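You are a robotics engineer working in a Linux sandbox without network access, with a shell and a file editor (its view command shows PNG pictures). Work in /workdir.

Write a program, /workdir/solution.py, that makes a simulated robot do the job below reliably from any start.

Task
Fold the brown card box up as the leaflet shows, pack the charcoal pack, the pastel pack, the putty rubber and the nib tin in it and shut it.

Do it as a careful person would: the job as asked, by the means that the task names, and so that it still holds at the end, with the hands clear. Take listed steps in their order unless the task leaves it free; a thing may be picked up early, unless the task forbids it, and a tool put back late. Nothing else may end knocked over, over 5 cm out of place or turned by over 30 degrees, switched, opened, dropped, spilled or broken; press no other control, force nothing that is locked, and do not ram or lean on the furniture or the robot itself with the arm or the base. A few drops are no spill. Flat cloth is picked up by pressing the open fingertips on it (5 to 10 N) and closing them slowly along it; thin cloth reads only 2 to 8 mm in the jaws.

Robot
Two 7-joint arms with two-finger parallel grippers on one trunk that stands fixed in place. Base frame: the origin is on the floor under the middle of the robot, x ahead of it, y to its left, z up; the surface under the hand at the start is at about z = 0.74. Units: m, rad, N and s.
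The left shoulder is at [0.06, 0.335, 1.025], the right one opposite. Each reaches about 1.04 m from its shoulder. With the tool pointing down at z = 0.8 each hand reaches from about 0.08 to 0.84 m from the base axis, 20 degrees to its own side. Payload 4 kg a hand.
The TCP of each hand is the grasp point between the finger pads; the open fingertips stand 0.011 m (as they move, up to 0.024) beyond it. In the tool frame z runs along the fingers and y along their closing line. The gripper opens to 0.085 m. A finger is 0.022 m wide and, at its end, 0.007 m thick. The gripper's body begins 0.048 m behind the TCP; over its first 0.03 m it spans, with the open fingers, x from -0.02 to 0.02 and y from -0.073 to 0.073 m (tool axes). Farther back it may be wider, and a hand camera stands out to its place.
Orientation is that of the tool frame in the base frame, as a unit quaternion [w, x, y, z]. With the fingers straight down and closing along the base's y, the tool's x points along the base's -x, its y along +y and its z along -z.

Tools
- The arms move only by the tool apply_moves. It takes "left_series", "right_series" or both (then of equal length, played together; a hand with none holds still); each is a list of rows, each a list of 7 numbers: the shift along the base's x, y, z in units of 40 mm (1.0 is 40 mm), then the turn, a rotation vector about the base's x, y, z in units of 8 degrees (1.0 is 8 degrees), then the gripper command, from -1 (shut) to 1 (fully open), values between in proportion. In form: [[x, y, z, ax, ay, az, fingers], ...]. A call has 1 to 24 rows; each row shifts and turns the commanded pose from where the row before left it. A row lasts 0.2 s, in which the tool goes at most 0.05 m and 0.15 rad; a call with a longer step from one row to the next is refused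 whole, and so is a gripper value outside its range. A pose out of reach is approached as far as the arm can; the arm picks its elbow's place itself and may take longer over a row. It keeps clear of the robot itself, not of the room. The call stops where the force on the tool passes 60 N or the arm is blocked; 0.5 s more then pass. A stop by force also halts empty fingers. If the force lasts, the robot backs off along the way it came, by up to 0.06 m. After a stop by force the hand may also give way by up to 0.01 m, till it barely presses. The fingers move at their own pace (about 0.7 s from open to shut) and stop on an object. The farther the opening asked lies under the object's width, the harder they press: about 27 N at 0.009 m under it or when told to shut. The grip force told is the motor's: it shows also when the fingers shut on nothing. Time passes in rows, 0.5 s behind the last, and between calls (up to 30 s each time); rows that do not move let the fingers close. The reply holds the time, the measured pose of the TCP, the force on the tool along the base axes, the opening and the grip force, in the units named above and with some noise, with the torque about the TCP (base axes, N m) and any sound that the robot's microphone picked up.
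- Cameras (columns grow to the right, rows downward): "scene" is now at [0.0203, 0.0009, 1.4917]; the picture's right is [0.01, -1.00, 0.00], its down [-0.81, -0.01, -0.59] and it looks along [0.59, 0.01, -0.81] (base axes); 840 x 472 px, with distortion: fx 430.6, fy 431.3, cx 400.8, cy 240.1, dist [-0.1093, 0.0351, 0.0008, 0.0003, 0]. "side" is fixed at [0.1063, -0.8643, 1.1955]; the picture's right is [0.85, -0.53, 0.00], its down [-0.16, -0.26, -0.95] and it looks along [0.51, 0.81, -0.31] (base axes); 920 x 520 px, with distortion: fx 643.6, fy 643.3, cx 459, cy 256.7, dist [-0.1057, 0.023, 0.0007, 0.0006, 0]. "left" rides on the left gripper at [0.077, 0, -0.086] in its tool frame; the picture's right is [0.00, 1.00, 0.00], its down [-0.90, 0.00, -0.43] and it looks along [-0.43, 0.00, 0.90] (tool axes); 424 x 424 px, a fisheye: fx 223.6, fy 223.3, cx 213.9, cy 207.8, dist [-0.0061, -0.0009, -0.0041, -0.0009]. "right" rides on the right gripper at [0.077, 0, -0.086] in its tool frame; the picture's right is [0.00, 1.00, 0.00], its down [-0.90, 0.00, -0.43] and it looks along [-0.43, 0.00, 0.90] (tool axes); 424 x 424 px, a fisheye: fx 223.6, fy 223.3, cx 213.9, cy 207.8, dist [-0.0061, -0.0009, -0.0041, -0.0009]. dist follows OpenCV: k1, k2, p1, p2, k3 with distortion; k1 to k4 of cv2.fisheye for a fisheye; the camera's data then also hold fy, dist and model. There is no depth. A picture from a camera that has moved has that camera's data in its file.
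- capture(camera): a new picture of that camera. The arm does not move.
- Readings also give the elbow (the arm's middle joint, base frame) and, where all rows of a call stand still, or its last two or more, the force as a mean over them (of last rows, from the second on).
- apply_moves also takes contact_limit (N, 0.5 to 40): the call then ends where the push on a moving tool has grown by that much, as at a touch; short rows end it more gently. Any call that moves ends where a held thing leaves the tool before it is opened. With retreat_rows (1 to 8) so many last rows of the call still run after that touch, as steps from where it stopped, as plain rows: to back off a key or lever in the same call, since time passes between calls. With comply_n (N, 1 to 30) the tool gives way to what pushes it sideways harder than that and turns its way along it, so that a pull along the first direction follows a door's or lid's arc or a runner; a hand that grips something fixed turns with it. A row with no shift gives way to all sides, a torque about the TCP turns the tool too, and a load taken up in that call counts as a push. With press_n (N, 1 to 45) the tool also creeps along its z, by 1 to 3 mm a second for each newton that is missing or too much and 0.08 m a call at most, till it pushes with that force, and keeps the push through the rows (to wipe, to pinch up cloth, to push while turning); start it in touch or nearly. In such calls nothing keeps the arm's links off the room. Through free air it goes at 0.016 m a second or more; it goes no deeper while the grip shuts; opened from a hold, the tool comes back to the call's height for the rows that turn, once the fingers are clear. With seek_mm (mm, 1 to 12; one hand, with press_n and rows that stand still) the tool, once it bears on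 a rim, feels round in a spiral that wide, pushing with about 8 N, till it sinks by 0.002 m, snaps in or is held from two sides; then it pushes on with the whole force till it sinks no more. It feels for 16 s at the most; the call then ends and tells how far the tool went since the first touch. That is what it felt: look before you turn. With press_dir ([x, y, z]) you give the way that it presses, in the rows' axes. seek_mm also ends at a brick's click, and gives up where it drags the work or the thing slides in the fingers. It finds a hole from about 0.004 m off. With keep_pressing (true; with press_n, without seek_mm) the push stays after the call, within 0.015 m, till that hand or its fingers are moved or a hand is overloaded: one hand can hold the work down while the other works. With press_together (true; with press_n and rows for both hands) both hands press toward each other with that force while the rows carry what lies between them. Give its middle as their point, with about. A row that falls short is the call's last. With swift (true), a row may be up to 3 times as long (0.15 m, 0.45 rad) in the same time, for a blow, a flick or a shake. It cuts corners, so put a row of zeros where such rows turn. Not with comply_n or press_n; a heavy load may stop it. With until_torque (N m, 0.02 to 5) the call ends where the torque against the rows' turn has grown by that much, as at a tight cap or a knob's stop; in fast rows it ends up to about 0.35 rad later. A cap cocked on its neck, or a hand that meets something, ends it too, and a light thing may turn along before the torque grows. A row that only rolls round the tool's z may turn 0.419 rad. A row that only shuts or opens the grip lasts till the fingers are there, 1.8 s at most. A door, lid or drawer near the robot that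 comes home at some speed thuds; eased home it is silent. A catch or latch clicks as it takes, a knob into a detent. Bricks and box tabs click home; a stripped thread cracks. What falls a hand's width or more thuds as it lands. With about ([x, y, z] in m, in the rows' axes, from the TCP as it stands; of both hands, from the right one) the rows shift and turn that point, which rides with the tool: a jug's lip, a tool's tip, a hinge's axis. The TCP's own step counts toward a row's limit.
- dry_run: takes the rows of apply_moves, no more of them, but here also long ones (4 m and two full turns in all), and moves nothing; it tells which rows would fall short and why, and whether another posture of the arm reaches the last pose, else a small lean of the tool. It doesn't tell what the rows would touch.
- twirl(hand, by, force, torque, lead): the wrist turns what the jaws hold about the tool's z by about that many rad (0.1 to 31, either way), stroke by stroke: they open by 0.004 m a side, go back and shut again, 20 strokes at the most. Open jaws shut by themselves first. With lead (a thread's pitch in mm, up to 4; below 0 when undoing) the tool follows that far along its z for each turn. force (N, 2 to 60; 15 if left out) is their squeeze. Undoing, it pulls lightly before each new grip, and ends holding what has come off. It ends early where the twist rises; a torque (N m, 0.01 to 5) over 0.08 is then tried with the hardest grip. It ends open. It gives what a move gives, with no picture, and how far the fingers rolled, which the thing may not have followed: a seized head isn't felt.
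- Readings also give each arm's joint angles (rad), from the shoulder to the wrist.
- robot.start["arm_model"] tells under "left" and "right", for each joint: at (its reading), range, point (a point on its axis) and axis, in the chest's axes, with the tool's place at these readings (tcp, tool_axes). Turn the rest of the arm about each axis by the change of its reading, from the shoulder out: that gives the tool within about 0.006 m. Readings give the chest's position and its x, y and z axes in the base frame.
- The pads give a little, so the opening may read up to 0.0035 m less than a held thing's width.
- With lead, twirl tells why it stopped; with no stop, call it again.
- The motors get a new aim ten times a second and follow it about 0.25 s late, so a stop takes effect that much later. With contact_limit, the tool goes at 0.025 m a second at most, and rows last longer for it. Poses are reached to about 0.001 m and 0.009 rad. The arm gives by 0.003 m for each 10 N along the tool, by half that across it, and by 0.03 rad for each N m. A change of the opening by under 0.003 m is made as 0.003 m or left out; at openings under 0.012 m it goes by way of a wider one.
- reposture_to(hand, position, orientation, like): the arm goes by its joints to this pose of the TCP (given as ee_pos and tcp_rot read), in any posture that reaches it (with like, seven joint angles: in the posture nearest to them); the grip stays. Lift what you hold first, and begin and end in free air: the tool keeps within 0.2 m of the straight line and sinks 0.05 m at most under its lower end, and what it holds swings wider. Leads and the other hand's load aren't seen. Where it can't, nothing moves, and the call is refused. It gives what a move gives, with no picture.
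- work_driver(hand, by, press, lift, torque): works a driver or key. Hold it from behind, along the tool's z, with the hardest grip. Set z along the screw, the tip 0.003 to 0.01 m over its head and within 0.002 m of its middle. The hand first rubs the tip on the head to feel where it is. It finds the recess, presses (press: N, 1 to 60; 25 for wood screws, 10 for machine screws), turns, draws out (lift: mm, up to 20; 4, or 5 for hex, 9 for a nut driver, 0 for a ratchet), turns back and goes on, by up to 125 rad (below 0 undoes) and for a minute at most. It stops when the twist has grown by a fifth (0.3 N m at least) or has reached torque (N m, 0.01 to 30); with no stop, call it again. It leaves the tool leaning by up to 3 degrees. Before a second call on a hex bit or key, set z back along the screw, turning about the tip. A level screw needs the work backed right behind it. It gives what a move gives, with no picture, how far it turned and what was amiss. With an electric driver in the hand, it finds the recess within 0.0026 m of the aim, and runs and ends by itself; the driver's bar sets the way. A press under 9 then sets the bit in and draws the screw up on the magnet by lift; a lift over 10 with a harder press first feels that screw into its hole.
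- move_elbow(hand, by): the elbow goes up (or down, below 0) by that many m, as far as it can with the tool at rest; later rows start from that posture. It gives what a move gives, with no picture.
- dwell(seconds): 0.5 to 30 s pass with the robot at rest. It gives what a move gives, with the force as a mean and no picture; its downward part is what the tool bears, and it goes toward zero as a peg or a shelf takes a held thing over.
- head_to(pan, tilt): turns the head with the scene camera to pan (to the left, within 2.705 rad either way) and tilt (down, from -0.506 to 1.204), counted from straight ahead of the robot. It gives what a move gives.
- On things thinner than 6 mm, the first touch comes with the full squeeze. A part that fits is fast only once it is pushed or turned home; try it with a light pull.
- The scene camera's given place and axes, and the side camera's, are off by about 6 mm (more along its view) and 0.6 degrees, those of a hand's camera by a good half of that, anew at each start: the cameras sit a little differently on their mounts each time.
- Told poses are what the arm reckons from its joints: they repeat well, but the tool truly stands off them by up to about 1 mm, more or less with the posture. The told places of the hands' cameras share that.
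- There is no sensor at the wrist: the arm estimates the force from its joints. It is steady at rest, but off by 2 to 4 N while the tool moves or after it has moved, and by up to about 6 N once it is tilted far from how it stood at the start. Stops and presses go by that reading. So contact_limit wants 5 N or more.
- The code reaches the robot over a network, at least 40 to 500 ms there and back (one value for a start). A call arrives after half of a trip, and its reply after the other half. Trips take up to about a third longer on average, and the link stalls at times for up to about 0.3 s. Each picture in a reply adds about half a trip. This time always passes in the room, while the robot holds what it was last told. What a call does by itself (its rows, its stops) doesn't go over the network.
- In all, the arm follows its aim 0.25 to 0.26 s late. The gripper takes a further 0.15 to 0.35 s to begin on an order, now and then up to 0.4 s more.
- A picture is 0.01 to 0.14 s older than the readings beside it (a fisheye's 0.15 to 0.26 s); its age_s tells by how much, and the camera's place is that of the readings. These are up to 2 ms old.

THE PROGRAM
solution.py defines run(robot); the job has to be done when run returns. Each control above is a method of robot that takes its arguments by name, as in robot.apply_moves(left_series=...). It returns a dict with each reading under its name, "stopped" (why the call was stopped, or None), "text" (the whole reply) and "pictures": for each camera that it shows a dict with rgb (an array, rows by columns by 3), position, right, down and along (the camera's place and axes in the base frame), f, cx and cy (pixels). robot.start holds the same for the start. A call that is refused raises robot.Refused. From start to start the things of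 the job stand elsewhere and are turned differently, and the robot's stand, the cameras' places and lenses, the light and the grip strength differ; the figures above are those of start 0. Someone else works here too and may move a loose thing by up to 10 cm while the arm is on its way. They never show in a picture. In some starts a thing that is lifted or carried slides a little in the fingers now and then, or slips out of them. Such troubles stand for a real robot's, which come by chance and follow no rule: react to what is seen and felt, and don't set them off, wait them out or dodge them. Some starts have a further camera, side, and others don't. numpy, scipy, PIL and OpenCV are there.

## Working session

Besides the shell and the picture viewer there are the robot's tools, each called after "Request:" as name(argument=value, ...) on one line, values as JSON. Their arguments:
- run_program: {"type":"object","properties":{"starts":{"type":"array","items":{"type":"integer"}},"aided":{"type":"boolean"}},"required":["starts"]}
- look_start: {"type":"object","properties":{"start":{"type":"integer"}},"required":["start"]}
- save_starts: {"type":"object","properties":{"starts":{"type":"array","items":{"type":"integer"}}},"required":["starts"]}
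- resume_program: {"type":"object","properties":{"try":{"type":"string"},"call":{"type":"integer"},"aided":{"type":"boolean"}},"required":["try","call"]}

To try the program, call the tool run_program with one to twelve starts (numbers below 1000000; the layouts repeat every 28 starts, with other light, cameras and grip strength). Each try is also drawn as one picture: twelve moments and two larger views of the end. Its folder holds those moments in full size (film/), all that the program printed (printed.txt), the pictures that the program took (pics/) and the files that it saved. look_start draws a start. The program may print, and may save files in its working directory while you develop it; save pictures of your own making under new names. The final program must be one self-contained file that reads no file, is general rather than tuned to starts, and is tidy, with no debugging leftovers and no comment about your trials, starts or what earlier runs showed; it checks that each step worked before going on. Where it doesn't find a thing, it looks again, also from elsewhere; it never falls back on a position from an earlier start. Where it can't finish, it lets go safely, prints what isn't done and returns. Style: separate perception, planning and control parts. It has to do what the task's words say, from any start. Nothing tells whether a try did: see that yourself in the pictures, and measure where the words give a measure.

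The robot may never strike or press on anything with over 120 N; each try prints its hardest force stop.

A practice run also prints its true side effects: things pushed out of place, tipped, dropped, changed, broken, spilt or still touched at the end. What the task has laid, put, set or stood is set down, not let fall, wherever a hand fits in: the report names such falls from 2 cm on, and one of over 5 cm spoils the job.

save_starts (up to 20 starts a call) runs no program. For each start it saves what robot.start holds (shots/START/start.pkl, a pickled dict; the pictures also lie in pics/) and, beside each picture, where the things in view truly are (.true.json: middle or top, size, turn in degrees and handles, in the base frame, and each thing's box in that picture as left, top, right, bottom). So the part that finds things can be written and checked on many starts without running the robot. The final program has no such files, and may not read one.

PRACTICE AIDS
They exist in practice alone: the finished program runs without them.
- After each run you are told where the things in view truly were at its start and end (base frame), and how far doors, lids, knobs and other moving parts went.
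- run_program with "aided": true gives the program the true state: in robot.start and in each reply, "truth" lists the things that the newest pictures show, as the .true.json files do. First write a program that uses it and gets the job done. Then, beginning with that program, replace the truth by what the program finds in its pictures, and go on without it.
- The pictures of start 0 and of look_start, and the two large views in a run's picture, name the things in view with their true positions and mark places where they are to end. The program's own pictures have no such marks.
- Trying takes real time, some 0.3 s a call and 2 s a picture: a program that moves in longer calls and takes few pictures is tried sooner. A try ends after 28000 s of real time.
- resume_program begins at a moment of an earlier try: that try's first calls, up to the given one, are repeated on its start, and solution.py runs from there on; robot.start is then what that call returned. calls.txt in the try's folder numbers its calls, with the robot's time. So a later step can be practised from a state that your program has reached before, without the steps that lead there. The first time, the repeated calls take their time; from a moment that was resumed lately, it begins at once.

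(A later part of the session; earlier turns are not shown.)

```bash
cd /workdir && sed -n 1,340p src/3_planning.py
```

```text
# ---------------------------------------------------------------------------
# Planning: tool poses and the routines made of them
# ---------------------------------------------------------------------------

class Aim(NamedTuple):
    """A pose of the TCP with an opening of the jaws."""
    pos: np.ndarray
    rot: np.ndarray
    width: float

    def at(self, place):
        return Aim(place.to_table(self.pos), place.rotation() @ self.rot, self.width)

    def moved(self, shift):
        return self._replace(pos=self.pos + shift)


class Stroke(NamedTuple):
    """One move of a routine.

    With `fly`, the hand comes over from its parking place; with `guard`, it stops at a touch;
    with `holds`, something must be between its jaws afterwards.
    """
    ways: dict
    step: float = 12
    still: int = 0
    pause: float = 0
    press: float = 0
    limit: float = 15
    fly: bool = False
    guard: bool = False
    holds: bool = False


def finger_length(width):
    """How far the fingertips stand beyond the TCP; they swing on links as they open."""
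    return 23.8 - 57.15 + np.sqrt(57.15 ** 2 - (width / 2 - 5) ** 2)


def aim(point, width, camera, lean=(0, 0), finger=(0, 0), corner=0):
    """The pose that puts the fingertips at a point.

    The camera stands out toward `camera` and the wrist leans by the vector `lean`.
    With `finger`, the point is on the inner face of the finger on that side; with
    `corner`, it lies that far toward the camera.
    """
    along = turning((-lean[1], lean[0], 0)) @ -UP
    closing = unit(np.cross(along, np.r_[camera, 0]))
    rot = np.column_stack([np.cross(closing, along), closing, along])
    spot = (corner, np.sign(closing[:2] @ finger) * width / 2, finger_length(width))
    return Aim(np.asarray(point, float) - rot @ spot, rot, width)


def placed(routine, place):
    """A routine given in the box frame, brought into the table frame."""
    return [stroke._replace(ways={hand: [a.at(place) for a in aims]
                                  for hand, aims in stroke.ways.items()})
            for stroke in routine]


def aims_of(routine, hand):
    return [a for stroke in routine for a in stroke.ways.get(hand, [])]


def holding(hand, spot, toward, force, lean=30, width=60, camera_on_top=True):
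    """Press the card onto the table and stay, leaning out of the other hand's way."""
    away = heading(toward)

    def at(z):
        return aim((*spot, z), width, -away if camera_on_top else away, away * lean)

    return [Stroke({hand: [at(110)]}, fly=True),
            Stroke({hand: [at(12)]}, guard=True),
            Stroke({hand: [at(12)]}, press=force)]


def creasing(hand, name, top, camera, along=0.0, tilt=25, start=0.0):
    """Bend a panel from `start` to `top` and wait there; it springs back about two fifths.

    A panel that lies flat is first lifted by the friction of a finger on its edge.
    """
    panel = PANELS[name]
    out = panel.outward
    across = np.array([-out[1], out[0]])
    length = ((panel.outline - panel.hinge) @ out).max()

    def at(reach, z, lean=7):
        spot = panel.hinge + across * along + out * reach
        return aim((*spot, z), 40, across * camera, out * lean, finger=out)

    def behind(angle):
        lean = np.interp(angle, (60, 120), (7, tilt))
        if angle < 85:
            return at(length * cos(angle) + 1.5 * sin(angle) - 5,
                      max(2, length * sin(angle) - 14), lean)
        return at(0.72 * length * cos(angle) - 1.5, 0.72 * length * sin(angle), lean)

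    routine = [Stroke({hand: [at(length + 8, 110)]}, fly=True),
               Stroke({hand: [at(length + 8, 10)]}, guard=True)]
    if start < 15:
        grip = length - 14
        arc = [at(grip * cos(a), (length - 3) * sin(a) - 2) for a in range(8, 49, 8)]
        routine += [Stroke({hand: [at(length + 8, -2), at(grip, -2)]}, step=8, still=1, limit=35),
                    Stroke({hand: arc}, step=6, limit=30),
                    Stroke({hand: [at(length + 8, 25), at(length + 8, 2)]}, step=30)]
    clear = length * cos(0.55 * top) + 12
    back = [behind(a) for a in np.arange(top - 15, 0.55 * top, -15)]
    return routine + [
        Stroke({hand: [behind(a) for a in np.linspace(12, top, 16)]}, step=10, pause=8, limit=25),
        Stroke({hand: back + [at(clear, 28, 10), at(clear, 75, 10)]}, step=15)]


def ear_folding(side, ends):
    """Sweep these ears of a side inward, pinch each against its wall and set the wall upright."""
    sign = SIGN[side]

    def at(x, y, width, z=13, lean=(0, 0)):
        return aim((sign * x, y, z), width, (0, -1), lean, finger=(-sign, 0))

    routine = []
    for end in ends:
        def ear(x, beyond, width, z=13, lean=(0, -8)):
            return at(x, end * (73.2 + beyond), width, z, np.multiply(lean, (sign, end)))

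        sweep = [ear(x, beyond, 0, 11, (18, 0)) for x, beyond in ((126, 35), (100, 35), (85, 33), (72, 25))]
        routine += [
            Stroke({side: [ear(126, 35, 0, 85, (18, 0))]}, step=40, fly=not routine),
            Stroke({side: sweep[:1]}, guard=True),
            Stroke({side: sweep[1:] + [ear(68, 15, 0, 11, (6, 3))]}, step=15, limit=11),
            Stroke({side: [ear(53, 15, 34, lean=(3, 3))]}, still=3, limit=9),
            Stroke({side: [ear(64, 15, 50, lean=(0, 3))]}, step=4, still=2, limit=9),
            Stroke({side: [ear(62, 3, 50, lean=(0, -2)), ear(60, -15, 50), ear(62, -35, 50)]}, step=10),
            Stroke({side: [ear(71, -35, 22)]}, step=3, still=2, pause=8),
            Stroke({side: [ear(64, -18, 40), ear(58, -5, 48), ear(56, 22, 52)]}, step=5, limit=10),
            Stroke({side: [ear(56, 22, 52, 85)]}, step=15, limit=9)]
    return routine + [
        Stroke({side: [at(66, 0, 50, 85)]}, step=25, fly=not routine),
        Stroke({side: [at(66, 0, 50, 25), at(40, 0, 50, 25)]}, step=15, still=4),
        Stroke({side: [at(60, 0, 50, 25), at(60, 0, 50, 80)]}, step=15)]


def at_front(y, z, width, lean=0, finger=0, x=-45):
    """A pose of the right hand for the front wall, leaning out from the box by `lean`."""
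    return aim((x, y, z), width, (-1, 0), (0, -lean), finger=(0, finger))


def front_curling():
    """Lift the end of the inner wall by friction, so that a finger fits under it."""
    def edge(out, z, lean=7):
        return at_front(-HALF_DEPTH - out, z, 60, lean, -1, x=0)

    arc = [edge(47 + 40 * cos(a), 47 * sin(a) - 2) for a in range(8, 73, 8)]
    return [Stroke({"right": [edge(109, 110)]}, fly=True),
            Stroke({"right": [edge(109, 10)]}, guard=True),
            Stroke({"right": [edge(109, -2), edge(87, -2)]}, step=8, still=1, limit=35),
            Stroke({"right": arc}, step=8, limit=30),
            Stroke({"right": [edge(90, 45, 10), edge(125, 40, 15)]}, step=30)]


def front_raising(fly=False):
    """Run the shut fingers under the curled wall to raise it, then hook a finger behind it."""
    ramp = [at_front(-HALF_DEPTH - out, z, 0, lean) for out, z, lean in (
        (85, 8, 40), (76, 18, 38), (66, 38, 30), (49, 58, 15), (26, 70, 5), (0, 72, 5), (-18, 69, 8), (-28, 65, 10))]
    return [Stroke({"right": [at_front(-201, 40, 0, 30)]}, step=30, still=2, fly=fly),
            Stroke({"right": [at_front(-197, 6, 0, 40)]}, step=30),
            Stroke({"right": ramp}, step=10),
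            Stroke({"right": [at_front(-47, 65, 46, 10, 1)]}, step=6, still=2),
            Stroke({"right": [at_front(-47, 63, 44, 30, 1)]}, step=8)]


def front_catching():
    """The same for a wall that has been rolled over before and has sprung back."""
    lift = [at_front(y, z, FULL_WIDTH, 48, -1) for y, z in ((-135, 14), (-103, 18), (-92, 27), (-78, 36))]
    return [Stroke({"right": [lift[0].moved((0, -20, 70))]}, fly=True),
            Stroke({"right": lift[:1]}, guard=True),
            Stroke({"right": lift[1:]}, step=8),
            Stroke({"right": [at_front(-78, 36, 42, 38, -1)]}, step=6, still=2)]


def front_rolling():
    """Roll the inner wall down over the ears; the left hand then leaves the floor for the wall's top."""
    roll = [at_front(y, z, width, lean, 1) for y, z, width, lean in (
        (-46, 52, 37, 20), (-45, 42, 35, 10), (-45, 31, 34, 0))]
    pinch = [at_front(y, z, width, 0, 1) for y, z, width in ((-49, 23, 28), (-55, 21, 21), (-61, 20, 15))]
    rise = aims_of(front_hold(), "left")[0].moved(UP * -20)
    return [Stroke({"right": roll}, step=5, still=1, limit=20),
            Stroke({"right": pinch}, step=2, still=2, limit=30),
            Stroke({"left": [rise, on_wall_top(90).moved((0, 70, 0)), on_wall_top(60)]}, step=25),
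            Stroke({"left": [on_wall_top(44)]}, step=5, still=1, limit=40),
            Stroke({"right": [at_front(-70, 22, 6, 0, 1)]}, step=3, still=2, limit=30)]


def on_wall_top(z):
    return aim((58, -72, z), 0, (0, 1), (22, 8))


def tab_pressing(depth):
    """Press on the pinched wall, toward the slots, while the pinching fingers stroke it down."""
    return [Stroke({"right": [at_front(-70, 17 - depth, 6, 0, 1)], "left": [on_wall_top(40 - depth)]},
                   step=2, still=3, limit=55)]


def front_leaving():
    return [Stroke({"right": [at_front(-73, 23, 24)]}, still=2, limit=20),
            Stroke({"right": [at_front(-73, 23, 70), at_front(-73, 90, 70)]}, step=25),
            Stroke({"left": [on_wall_top(90)]}, step=20)]


def tray_tipping():
    """Fold the back wall by standing the tray up on it, then let the tray spring back."""
    def at(angle, out=149, height=40):
        spot = (0, HALF_DEPTH - out * cos(angle) + height * sin(angle) - 6,
                CARD / 2 + out * sin(angle) + height * cos(angle))
        return aim(spot, 0, (-1, 0), (np.interp(angle, (0, 60), (10, 28)),
                                      np.interp(angle, (0, 60, 90), (-15, -8, -8))))

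    return [Stroke({"right": [at(0, 170, 110)]}, fly=True),
            Stroke({"right": [at(0, 167, 38)]}, guard=True),
            Stroke({"right": [at(0)]}, step=8),
            Stroke({"right": [at(a) for a in range(6, 91, 6)]}, step=20, pause=8, limit=30),
            Stroke({"right": [at(a) for a in range(84, 35, -6)] + [at(36, 180)]}, step=20)]


def side_grip(side, camera):
    """The left hand's pose astride a side wall, as a function of height and opening."""
    return lambda z, width: aim((SIGN[side] * HALF_WIDTH, 0, z), width, (0, camera))


def front_grip(tilt=0.0):
    """The same astride the front wall, with the tray tipped by `tilt`."""
    pivot = np.array([0, HALF_DEPTH, CARD / 2])
    tip = turning((-tilt, 0, 0))

    def grip(z, width):
        level = aim((0, -73.2, z), width, (1, 0), (-0.6 * tilt, 0))
        return Aim(pivot + tip @ (level.pos - pivot), tip @ level.rot, width)

    return grip


def grips_for(box):
    """Where the box can be pinched in its present state."""
    if box.angles["front wall"] > 82:
        return [front_grip()]
    highest = max(box.angles[f"{side} side"] for side in HANDS)
    return [side_grip(side, camera) for side in HANDS for camera in (-1, 1)
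            if box.angles[f"{side} side"] > highest - 8]


def pinching(grip):
    return [Stroke({"left": [grip(110, 44)]}, fly=True),
            Stroke({"left": [grip(22, 44)]}, guard=True),
            Stroke({"left": [grip(22, 0)]}, still=3, holds=True)]


def righting(tilt):
    """Take the tipped tray by its front wall and set it down; the lid rises."""
    arc = [front_grip(a)(22, 0) for a in np.linspace(tilt, 0, 12)]
    return pinching(front_grip(tilt)) + [Stroke({"left": arc}, step=15, holds=True)]


def sliding(grip, path):
    """Slide the pinched box along a path of places that begins where it is, and let go."""
    own = [Place(*path[0].to_own((x, y, 0))[:2], yaw - path[0].yaw) for x, y, yaw in path]
    return ([Stroke({"left": [grip(23, 0).at(place) for place in own]}, step=15, holds=True)]
            + placed([Stroke({"left": [grip(22, 0)]}, still=1),
                      Stroke({"left": [grip(22, 32)]}, still=2),
                      Stroke({"left": [grip(90, 32)]}, step=25)], own[-1]))


def side_hold(side, force, width=60):
    """Hold the floor while the hand on that side works, with the lid pointing away from the robot."""
    return holding(OTHER[side], (-35 * SIGN[side], 0), 90 + 90 * SIGN[side], force, width=width)


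def side_poses():
    """All that is done to the sides and ears, to plan where the box lies for it."""
    return [stroke for side in HANDS for stroke in side_hold(side, 32)
            + creasing(side, f"{side} side", 150, -SIGN[side]) + ear_folding(side, (1, -1))]


def front_hold():
    return holding("left", (0, 35), 90, 36, lean=20, width=50, camera_on_top=False)


def front_folding(box):
    """Bring the front wall up and the inner wall down, from however far they are folded."""
    wall, top, inner = (box.angles[name] for name in ("front wall", "wall top", "inner wall"))
    if wall < 25:
        start = front_curling() + front_raising()
    else:
        start = front_raising(fly=True) if wall + top + inner < 105 else front_catching()
    return front_hold() + start + front_rolling()


def back_hold():
    return holding("left", (0, 106), 90, 25, width=30, camera_on_top=False)


LID_CREASES = {"lid flap": 106, "left lid wing": 156, "right lid wing": 156}


def lid_creasing(name, start=0.0):
    """Crease the flap or a wing of the lid while that lies on the table."""
    top = LID_CREASES[name]
    if name == "lid flap":
        return holding("right", (10, 160), -45, 36, width=50) + creasing("left", name, top, 1, 10, 8, start)
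    if name == "left lid wing":
        return holding("right", (30, 195), 0, 36) + creasing("left", name, top, 1, start=start)
    return holding("left", (-10, 195), 180, 36, lean=25) + creasing("right", name, top, -1, start=start)


HOVERING, CARRYING = 110, 62
WIDE, LOOSE, SQUEEZE = 20, 8, -6
GRASP_HEIGHT = 5


class Grasp(NamedTuple):
    """The right hand astride a good.

    `span` is the good's size between the jaws, which come down wider by `play`. The hand leans
    toward its camera by `lean`; `foot` is the height at which it touched down beside the good.
    """
    place: Place
    span: float
    play: float = WIDE
    lean: float = 0
    foot: float = 0

    def pose(self, z, play):
        """With the fingertips at this height once they hold, and the jaws wider than the good by `play`."""
        holding = aim((0, 0, z), self.span, (-1, 0), (-self.lean, 0))
        return holding._replace(width=self.span + play).at(self.place)

    def toward(self, goal, z, play):
        """The poses on the way to another place, at this height."""
        return [self._replace(place=Place(*row)).pose(z, play) for row in np.linspace(self.place, goal, 5)]

    def carried(self, goal):
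        return self.toward(goal, max(self.foot, 8) + CARRYING, SQUEEZE)
```

```bash
cd /workdir && sed -n 340,670p src/3_planning.py
```

```text
        return self.toward(goal, max(self.foot, 8) + CARRYING, SQUEEZE)


def seat_of(good, box):
    return Place(*box.place.to_table((*good.seat, 0))[:2], box.place.yaw - 90)


def lies_clear(good, lie, box):
    """Whether a good is in the box, out of the way of the lid with its flap and wings."""
    x, y, _ = box.place.to_own((lie.place.x, lie.place.y, 0))
    along = np.array([1, 0]) if good.round and lie.is_flat() else abs(heading(lie.place.yaw - box.place.yaw))
    half_x, half_y = (lie.length * along + lie.width * along[::-1]) / 2
    return abs(x) + half_x < 87 and -65 < y - half_y and y + half_y < 80 and lie.top < WALL + CARD


def fits_as_it_lies(good, lie, grasp):
    """A good is packed flat, or on a long side if it can only be held by its faces."""
    return lie.is_flat() or grasp.span == good.height and not good.round and lie.top < WALL + CARD


def lifting(grasp):
    """Close on the good and lift it over the box's walls."""
    return [Stroke({"right": [grasp.pose(grasp.foot + GRASP_HEIGHT, grasp.play)]}),
            Stroke({"right": [grasp.pose(grasp.foot + GRASP_HEIGHT, SQUEEZE)]}, still=4, holds=True),
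            Stroke({"right": grasp.carried(grasp.place)[:1]}, step=15, holds=True)]


def releasing(grasp, z):
    return [Stroke({"right": [grasp.pose(z, LOOSE)]}, still=3),
            Stroke({"right": [grasp.pose(HOVERING, LOOSE)]}, step=20)]


def packing_poses():
    """The poses over the seats, to plan where the box is packed."""
    return [Stroke({"right": [Grasp(Place(*good.seat, -90), good.width).pose(z, 0)
                              for good in GOODS.values() for z in (CARD, HOVERING)]})]


def shutting(back_wall):
    """Shut the lid, starting with the back wall at this angle.

    The right hand keeps the box from sliding while the left swings the lid over.
    The left then spans the lid's hinge as a backstop while the right tucks the flap in
    and presses the lid home.
    """
    def front(y, z, lean):
        return aim((0, y, z), 50, (0, 1), (0, -lean), corner=11)

    def rear(y, z, lean, width=0):
        return aim((0, y, z), width, (1, 0), (0, lean), finger=(0, -1))

    def raising(angle, out=9, lower=20):
        return rear(HALF_DEPTH + 190 * cos(angle) + out, 190 * sin(angle) - lower, 15)

    def lid_spot(angle, reach):
        return np.array([HALF_DEPTH - reach * sin(angle), WALL + CARD / 2 + reach * cos(angle)])

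    def on_lid(angle, reach, lean, width=0, back=0):
        surface = lid_spot(angle, reach) + heading(angle) * CARD / 2
        return rear(*(surface + heading(-lean) * back), lean, width)

    def on_flap(angle, fold, off=0):
        outward = heading(angle + fold)
        spot = lid_spot(angle, LID) + heading(angle + fold + 90) * 21 + outward * (CARD / 2 + off)
        return front(*spot, 20)

    swing = [raising(a) for a in np.linspace(back_wall, 90, 8)]
    swing += [on_lid(a, reach, lean, back=6) for a, reach, lean in (
        (10, 120, 25), (20, 120, 25), (30, 115, 28), (40, 110, 28), (50, 100, 28), (58, 85, 28))]
    return [
        Stroke({"right": [front(-105, 110, 38)]}, fly=True),
        Stroke({"right": [front(-92, 42, 38), front(-79, 42, 38)]}, guard=True),
        Stroke({"left": [raising(back_wall, 45, -60)]}, fly=True),
        Stroke({"left": [raising(back_wall, 45)]}, guard=True),
        Stroke({"left": swing[:11]}, step=20, limit=8),
        Stroke({"left": swing[11:12]}, limit=8),
        Stroke({"left": swing[12:]}, limit=8),
        Stroke({"left": [on_lid(58, 85, 20, back=3), on_lid(58, 85, 20, 68, back=3)]}, still=3),
        Stroke({"left": [on_lid(62, 68, 24, 68, back=2), on_lid(68, 52, 31, 68)]}, step=8, still=1),
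        Stroke({"left": [on_lid(68, 52, 31, 57)]}, still=2),
        Stroke({"right": [front(-105, 50, 30), front(-105, 95, 20), on_flap(68, 55)]}, step=20),
        Stroke({"right": [on_flap(68, fold) for fold in (70, 85, 97, 106)] + [on_flap(68, 106, -5)]},
               step=8, still=1),
        Stroke({"right": [on_flap(73, 105, -5), on_flap(78, 104, -5)],
                "left": [on_lid(73, 52, 26, 56), on_lid(78, 52, 21, 56)]}, step=5, still=1, limit=20),
        Stroke({"right": [on_flap(78, 100, 15), front(-110, 90, 20)]}, step=8),
        Stroke({"left": [on_lid(84, 52, 16, 56)]}, step=5, limit=20),
        Stroke({"right": [front(-50, 90, 30)]}, step=20),
        Stroke({"right": [front(-50, 50, 30)]}, guard=True, limit=22, pause=8),
        Stroke({"left": [on_lid(84, 52, 16, 56).moved((0, 5, 30)), on_lid(84, 52, 16, 56).moved((0, 60, 90))]}),
        Stroke({"right": [front(-50, 75, 30)]}, step=8)]


def lid_pressing():
    """Press the lid down until it is level with the walls."""
    top = aim((0, -48, 110), 0, (-1, 0))
    return [Stroke({"right": [top]}, fly=True),
            Stroke({"right": [top.moved(UP * -61)]}, guard=True, limit=22),
            Stroke({"right": [top.moved(UP * -61)]}, still=2, limit=22),
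            Stroke({"right": [top.moved(UP * -40)]}, step=8)]


# ---------------------------------------------------------------------------
# Planning: reach, clearance and where on the table to work
# ---------------------------------------------------------------------------

FULL_WIDTH = 85
SHOULDER = {"left": np.array([60.0, 335, 285]), "right": np.array([60.0, -335, 285])}
WRIST_BEHIND_TCP = 310
REACH = (270, 710)


class Kinematics:
    """One arm's joints, to choose postures that keep the elbow out and the joints free."""

    def __init__(self, start, hand):
        model = start["arm_model"][hand]
        chest = np.array(start["chest axes"]).T
        origin = np.array(start["chest position"]) * 1000 - TABLE
        self.outward = -SIGN[hand]
        self.zero = np.array(model["at"])
        self.low, self.high = np.array(model["range"]).T
        self.low[5] = -0.4  # The wrist stays bent the way it is when parked.
        self.points = np.array(model["point"]) @ chest.T * 1000 + origin
        self.axes = unit(np.array(model["axis"]) @ chest.T)
        self.tcp = chest @ model["tcp"] * 1000 + origin
        self.tool = Rotation.from_matrix(chest @ np.array(model["tool_axes"]).T).as_matrix()

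    def forward(self, joints):
        """The TCP's position and rotation, and the elbow's position."""
        turns = Rotation.from_rotvec(self.axes * (joints - self.zero)[:, None]).as_matrix()
        rot, shift, links = np.eye(3), np.zeros(3), []
        for turn, point in zip(turns, self.points):
            links.append(rot @ point + shift)
            shift = shift + rot @ (point - turn @ point)
            rot = rot @ turn
        return rot @ self.tcp + shift, rot @ self.tool, links[3]

    def solve(self, target, seed):
        def misfit(joints):
            pos, rot, elbow = self.forward(joints)
            room = np.minimum(joints - self.low, self.high - joints)
            return np.r_[(pos - target.pos) * 0.03, (rot - target.rot).ravel() * 6,
                         (elbow[1] * self.outward - 470) * 0.001, np.maximum(0.45 - room, 0)]

        result = least_squares(misfit, seed, bounds=(self.low + 0.02, self.high - 0.02),
                               max_nfev=25, ftol=1e-3)
        return result.x, result.cost

    def posture(self, aims):
        """The joints at the first aim from which all are best followed, and the worst misfit."""
        picks = np.unique(np.linspace(0, len(aims) - 1, 7).astype(int))
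        options = []
        for roll in (2.1, 0.0, -2.1):
            first, worst = self.solve(aims[0], np.array([-0.4, 0.8, -1.1, 1.5, 0.7, 1.3, roll]))
            if any(abs(first[6] - other[6]) < 0.5 for other, _ in options):
                continue
            joints = first
            for index in picks[1:]:
                joints, cost = self.solve(aims[index], joints)
                worst = max(worst, cost)
            options.append((first, worst))
        return min(options, key=lambda option: option[1])


def hand_balls(aims):
    """Balls (x, y, z, radius) that cover the hand and wrist at each of the aims."""
    balls = []
    for pos, rot, width in aims:
        tip = finger_length(width)
        local = [(0, sign * (width / 2 + out), tip - back, radius) for sign in (-1, 1)
                 for out, back, radius in ((0, 9, 10), (4, 28, 12), (14, 50, 19))]
        local += [(0, 42, -65, 27), (0, -42, -65, 27), (0, 0, -95, 42), (77, 0, -90, 28),
                  (42, 0, -160, 42), (0, 0, -150, 45), (0, 0, -230, 48), (0, 0, -WRIST_BEHIND_TCP, 60)]
        local = np.array(local, float)
        balls.append(np.column_stack([local[:, :3] @ rot.T + pos, local[:, 3]]))
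    return np.array(balls)


def finger_balls(tool):
    return hand_balls([tool])[0, :6]


def arm_balls(hand, tool, elbow):
    """The same for a whole arm."""
    balls = hand_balls([tool])[0]
    joints = (balls[-1], np.r_[elbow, 70], np.r_[SHOULDER[hand], 75])
    return np.vstack([balls, np.linspace(*joints[:2], 7), np.linspace(*joints[1:], 7)])


def gap_between(first, second):
    first, second = first.reshape(-1, 1, 4), second.reshape(1, -1, 4)
    return (np.linalg.norm(first[..., :3] - second[..., :3], axis=2) - first[..., 3] - second[..., 3]).min()


class Work:
    """The room that a routine on the box takes, to be judged at any place on the table."""

    def __init__(self, box, routine):
        self.rim = box.rim_points()
        self.floor = box.faces()["floor"]
        self.balls = {hand: hand_balls(aims_of(routine, hand)) for hand in HANDS
                      if aims_of(routine, hand)}

    def margin(self, site, place):
        """The least room to spare in reach, toward the robot and on the table."""
        margins = [site.clearance(place.to_table(self.rim)).min(),
                   place.to_table(self.floor)[:, 0].min() - site.front + 20]
        for hand, balls in self.balls.items():
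            centres, radii = place.to_table(balls[..., :3]), balls[..., 3]
            wrists = centres[:, -1]
            reach = np.linalg.norm(wrists - SHOULDER[hand], axis=1)
            margins += [reach.min() - REACH[0], REACH[1] - reach.max(),
                        np.linalg.norm(wrists[:, :2], axis=1).min() - 150,
                        np.linalg.norm(wrists[:, :2] - SHOULDER[OTHER[hand]][:2], axis=1).min() - 170,
                        (site.clearance(centres - UP * radii[..., None]) - radii).min() + 10]
        return min(margins)


def viewing(hand, spot, camera):
    """The pose that brings the hand's camera over a spot, as far as reach and the leaflet allow."""
    tip = np.minimum(spot[:2] - 77 * heading(camera), (520, 400)) - SHOULDER[hand][:2]
    tip *= min(1, 620 / np.linalg.norm(tip))
    return aim((*(SHOULDER[hand][:2] + tip), 200), FULL_WIDTH, heading(camera))


def best_place(site, box, routine, usual, turns=(0,)):
    """The place near the usual one that leaves the routine the most room."""
    work = Work(box, routine)
    places = [Place(usual.x + dx, usual.y + dy, usual.yaw + turn) for turn in turns
              for dx in range(-60, 91, 10) for dy in range(-90, 71, 10)]

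    def merit(place):
        detour = np.hypot(place.x - usual.x, place.y - usual.y) + 2 * abs(place.yaw - usual.yaw)
        return min(work.margin(site, place), 25) - 0.06 * detour

    return max(places, key=merit)


def slide_path(site, box, goal):
    """Places from where the box is to the goal, on a way that keeps clear of other things."""
    start = np.array(box.place)
    goal = np.r_[goal[:2], start[2] + wrap(goal.yaw - start[2])]
    rim = box.rim_points()

    def path(shift, share):
        via = np.r_[(start[:2] + goal[:2]) / 2 + shift, start[2] + share * (goal[2] - start[2])]
        return [Place(*row) for row in np.vstack([np.linspace(start, via, 7), np.linspace(via, goal, 7)[1:]])]

    def cost(places):
        crowding = sum(max(0, 25 - site.clearance(place.to_table(rim)).min()) ** 2 for place in places)
        overhang = sum(max(0, site.front + 80 - place.x) ** 2 for place in places)
        return crowding + overhang + np.linalg.norm(np.diff(places, axis=0), axis=1).sum()

    return min((path((dx, dy), share) for dx in (0, -40, 40) for dy in (0, 40, 80, 120, -40)
                for share in (0.5, 0.1, 0.9)), key=cost)


def best_stance(site, box):
    """The roomiest way to crease a side where the box lies: side, hand, holding routine, options for `creasing`.

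    The holding fingers keep away from the slots in the floor, where they would catch.
    """
    stances = []
    for side, hand, camera, along in product(HANDS, HANDS, (-1, 1), (0, -35, 35)):
        sign = SIGN[side]
        work = creasing(hand, f"{side} side", 150, camera, along)
        worker = hand_balls(aims_of(work, hand)[::3])
        for swing in (0, -35, 35, -70, 70):
            spot = (-sign * (35 + abs(swing) / 4), max(sign * along, -18))
            hold = holding(OTHER[hand], spot, 90 + 90 * sign + swing, 32)
            holder = hand_balls(aims_of(hold, OTHER[hand])[-1:])
            wrists = box.place.to_table(worker[:, -1, :3]) - box.place.to_table(holder[0, -1, :3])
            margin = min(Work(box, hold + work).margin(site, box.place) + 10, 40,
                         gap_between(worker, holder) + 25, (-SIGN[hand] * wrists[:, 1]).min() - 60)
            merit = margin - 0.1 * abs(swing) - 0.1 * abs(along)
            stances.append((merit, (side, hand, hold, dict(camera=camera, along=along))))
    return max(stances, key=lambda entry: entry[0])[1]


def room_for(site, grasps):
    """The least room that the right hand has at and over these grasps, in reach and toward tall things."""
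    balls = hand_balls([grasp.pose(z, grasp.play) for grasp in grasps for z in (10, HOVERING)])
    reach = np.linalg.norm(balls[:, -1, :3] - SHOULDER["right"], axis=1)
    return min(REACH[1] - reach.max(), reach.min() - REACH[0] + 20,
               (site.clearance(balls[..., :3] + UP * 60) - balls[..., 3]).min())


def gap_to(rim, poses):
    balls = hand_balls(poses)
    return (rim.query(balls[..., :3])[0] - balls[..., 3]).min()


def best_grasp(site, box, good, lie, others):
    """The grasp with most room in reach, toward the box and beside the `others`: (good, place) pairs."""
    rim = KDTree(box.place.to_table(box.rim_points(30)))
    options = []
    for turn in range(-360, 181, 30 if good.round and lie.is_flat() else 90 if lie.length < 60 else 180):
        yaw = lie.place.yaw + turn
        if not -250 < yaw < 35:
            continue
        span = max(size for size in good[:3] if size < (lie.length if turn % 180 else lie.width) + 5)
        for shift, play, lean in product((0, -8, 8), (WIDE, WIDE / 2), (0, 20, -20)):
            grasp = Grasp(Place(*(lie.place[:2] + shift * heading(yaw)), yaw), span, play, lean)
            descent = [grasp.pose(z, opening) for z in (5, 22, 40) for opening in (play, 0)]
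            tips = finger_balls(descent[0])[[0, 3], :3]
            margin = min(12, room_for(site, [grasp, grasp._replace(place=seat_of(good, box))]),
                         gap_to(rim, descent), *(other.distance(at, tips).min() - 8 for other, at in others))
            awkward = 0.2 * abs(lean) + 0.02 * abs(yaw + 70) + 0.5 * (abs(span - good.width) + abs(shift))
            options.append((margin - awkward - 0.4 * (WIDE - play), grasp))
    return max(options)[1]


def best_rest(site, box, lie, grasp):
    """Where, and leaning how, the hand lays down a good that leaned or stood, so that it comes to lie flat."""
    forward, _, upward = Place(0, 0, grasp.place.yaw).to_own(lie.normal)
    level = wrap(grasp.lean + np.degrees(np.arctan2(forward, upward)) + 10, 180) - 10
    rim = KDTree(box.place.to_table(box.rim_points()))

    def merit(rest):
        spot = np.array([[rest.place.x, rest.place.y, 0]])
        free = min(site.clearance(spot)[0], rim.query(spot)[0][0], rest.place.x - site.front) - 70
        margin = min(20, free, room_for(site, [rest]), gap_to(rim, [rest.pose(5, WIDE)]))
        return margin - 0.02 * apart(rest.place, grasp.place)

    places = product(range(280, 701, 30), range(-420, 211, 30), range(-225, 1, 45))
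    return max((grasp._replace(place=Place(*place), lean=np.clip(level, -45, 25)) for place in places), key=merit)
```

Request:
resume_program(try="044_start4", call=343, aided=true)

```text
start 4: the program ran to its end; ended at 2260 s after 569 calls; force stops 0; side effects: none; picture: runs/050_start4/film.png
truly, at the start (base frame, m): brown card box middle [0.503, 0.227, 0.741], turned -105.0 degrees; charcoal pack middle [0.567, -0.249, 0.757], turned 168.0 degrees; brown card box inside top [0.505, 0.226, 0.743], turned -105.0 degrees; pastel pack middle [0.586, -0.182, 0.757], turned 166.0 degrees; putty rubber middle [0.605, -0.114, 0.756], turned 163.0 degrees; nib tin middle [0.624, -0.047, 0.757], turned 164.0 degrees; brown card box left side middle [0.534, 0.338, 0.741], turned to 0.0 degrees (shut 90.0, open 0.0); brown card box back wall middle [0.6, 0.2, 0.741], turned to -0.0 degrees (shut 90.0, open 0.0); brown card box front wall middle [0.407, 0.254, 0.741], turned to -0.0 degrees (shut 90.0, open 0.0); brown card box left back ear middle [0.63, 0.311, 0.741], turned to 0.0 degrees (shut 90.0, open 0.0); brown card box left front ear middle [0.435, 0.365, 0.741], turned to -0.0 degrees (shut 90.0, open 0.0); brown card box wall top middle [0.381, 0.261, 0.741], turned to -0.0 degrees (shut 90.0, open 0.0); brown card box right side middle [0.473, 0.116, 0.741], turned to 0.0 degrees (shut 90.0, open 0.0); brown card box inner wall middle [0.355, 0.268, 0.741], turned to 0.0 degrees (shut 90.0, open 0.0); brown card box right back ear middle [0.569, 0.09, 0.741], turned to 0.0 degrees (shut 90.0, open 0.0); brown card box right front ear middle [0.374, 0.143, 0.741], turned to -0.0 degrees (shut 90.0, open 0.0)
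truly, at the end (base frame, m): brown card box middle [0.404, 0.168, 0.741], turned -2.0 degrees; charcoal pack middle [0.398, 0.172, 0.752], turned 89.0 degrees; brown card box inside top [0.404, 0.17, 0.743], turned -2.0 degrees; pastel pack middle [0.354, 0.177, 0.752], turned 88.0 degrees; putty rubber middle [0.451, 0.146, 0.751], turned 179.0 degrees; nib tin middle [0.454, 0.198, 0.752], turned 121.0 degrees; brown card box lid flap middle [0.41, 0.394, 0.875], turned to 61.9 degrees (shut 90.0, open 0.0); brown card box lid middle [0.409, 0.34, 0.813], turned to -0.9 degrees (shut 90.0, open 0.0); brown card box left lid wing middle [0.323, 0.334, 0.829], turned to 96.0 degrees (shut 90.0, open 0.0); brown card box right lid wing middle [0.494, 0.329, 0.829], turned to 93.4 degrees (shut 90.0, open 0.0); brown card box back wall middle [0.407, 0.264, 0.756], turned to 37.6 degrees (shut 90.0, open 0.0); brown card box left back ear middle [0.341, 0.242, 0.765], turned to 92.0 degrees (shut 90.0, open 0.0); brown card box right back ear middle [0.472, 0.239, 0.765], turned to 92.3 degrees (shut 90.0, open 0.0); brown card box left side middle [0.312, 0.171, 0.765], turned to 89.1 degrees (shut 90.0, open 0.0); brown card box right side middle [0.496, 0.166, 0.765], turned to 88.9 degrees (shut 90.0, open 0.0); brown card box wall top middle [0.402, 0.095, 0.789], turned to 84.8 degrees (shut 90.0, open 0.0)
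truly, parts that move: brown card box left side turns from 90 (shut) to 0 (open) degrees: 0 at the start, 0 to 89.2 on the way, 89.1 at the end; brown card box back wall turns from 90 (shut) to 0 (open) degrees: -0 at the start, -0 to 38.3 on the way, 37.6 at the end; brown card box front wall turns from 90 (shut) to 0 (open) degrees: -0 at the start, -0 to 89.7 on the way, 89.4 at the end; brown card box left back ear turns from 90 (shut) to 0 (open) degrees: 0 at the start, 0 to 92.1 on the way, 92 at the end; brown card box left front ear turns from 90 (shut) to 0 (open) degrees: -0 at the start, -0 to 89.6 on the way, 89.6 at the end; brown card box wall top turns from 90 (shut) to 0 (open) degrees: -0 at the start, -0 to 86.9 on the way, 84.8 at the end; brown card box right side turns from 90 (shut) to 0 (open) degrees: 0 at the start, 0 to 89.2 on the way, 88.9 at the end; brown card box inner wall turns from 90 (shut) to 0 (open) degrees: 0 at the start, 0 to 94.3 on the way, 94.3 at the end
DROPPED charco [  10.3 -109.1   38. ] 36
   packed [ 0.  -0.2 12. ] 0 3
DROPPED charco [  -6.3 -106.5   39. ] 38
   packed [-1.3  1.  12. ] 0 3
DROPPED pastel [-48.8 -44.6  36. ] 43
   packed [-50.4   4.8  12. ] 0 3
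Trying to pack the pastel pack: the right hand closed and missed it.
   packed [-50.5   4.5  12. ] 0 1
DROPPED putty  [ 50.1 -12.1  11. ] 180
   packed [ 47.8 -22.5  11. ] 180 2
Trying to pack the putty rubber: it does not lie as it was seen.
   packed [ 47.9 -22.7  11. ] 180 1
DROPPED nib ti [ 45.2 -59.8  24. ] 88
   packed [49.5 29.6 12. ] 0 3
Trying to pack the nib tin: the right hand closed and missed it.
   packed [49.3 29.5 12. ] 0 1
DONE 569 1166
```

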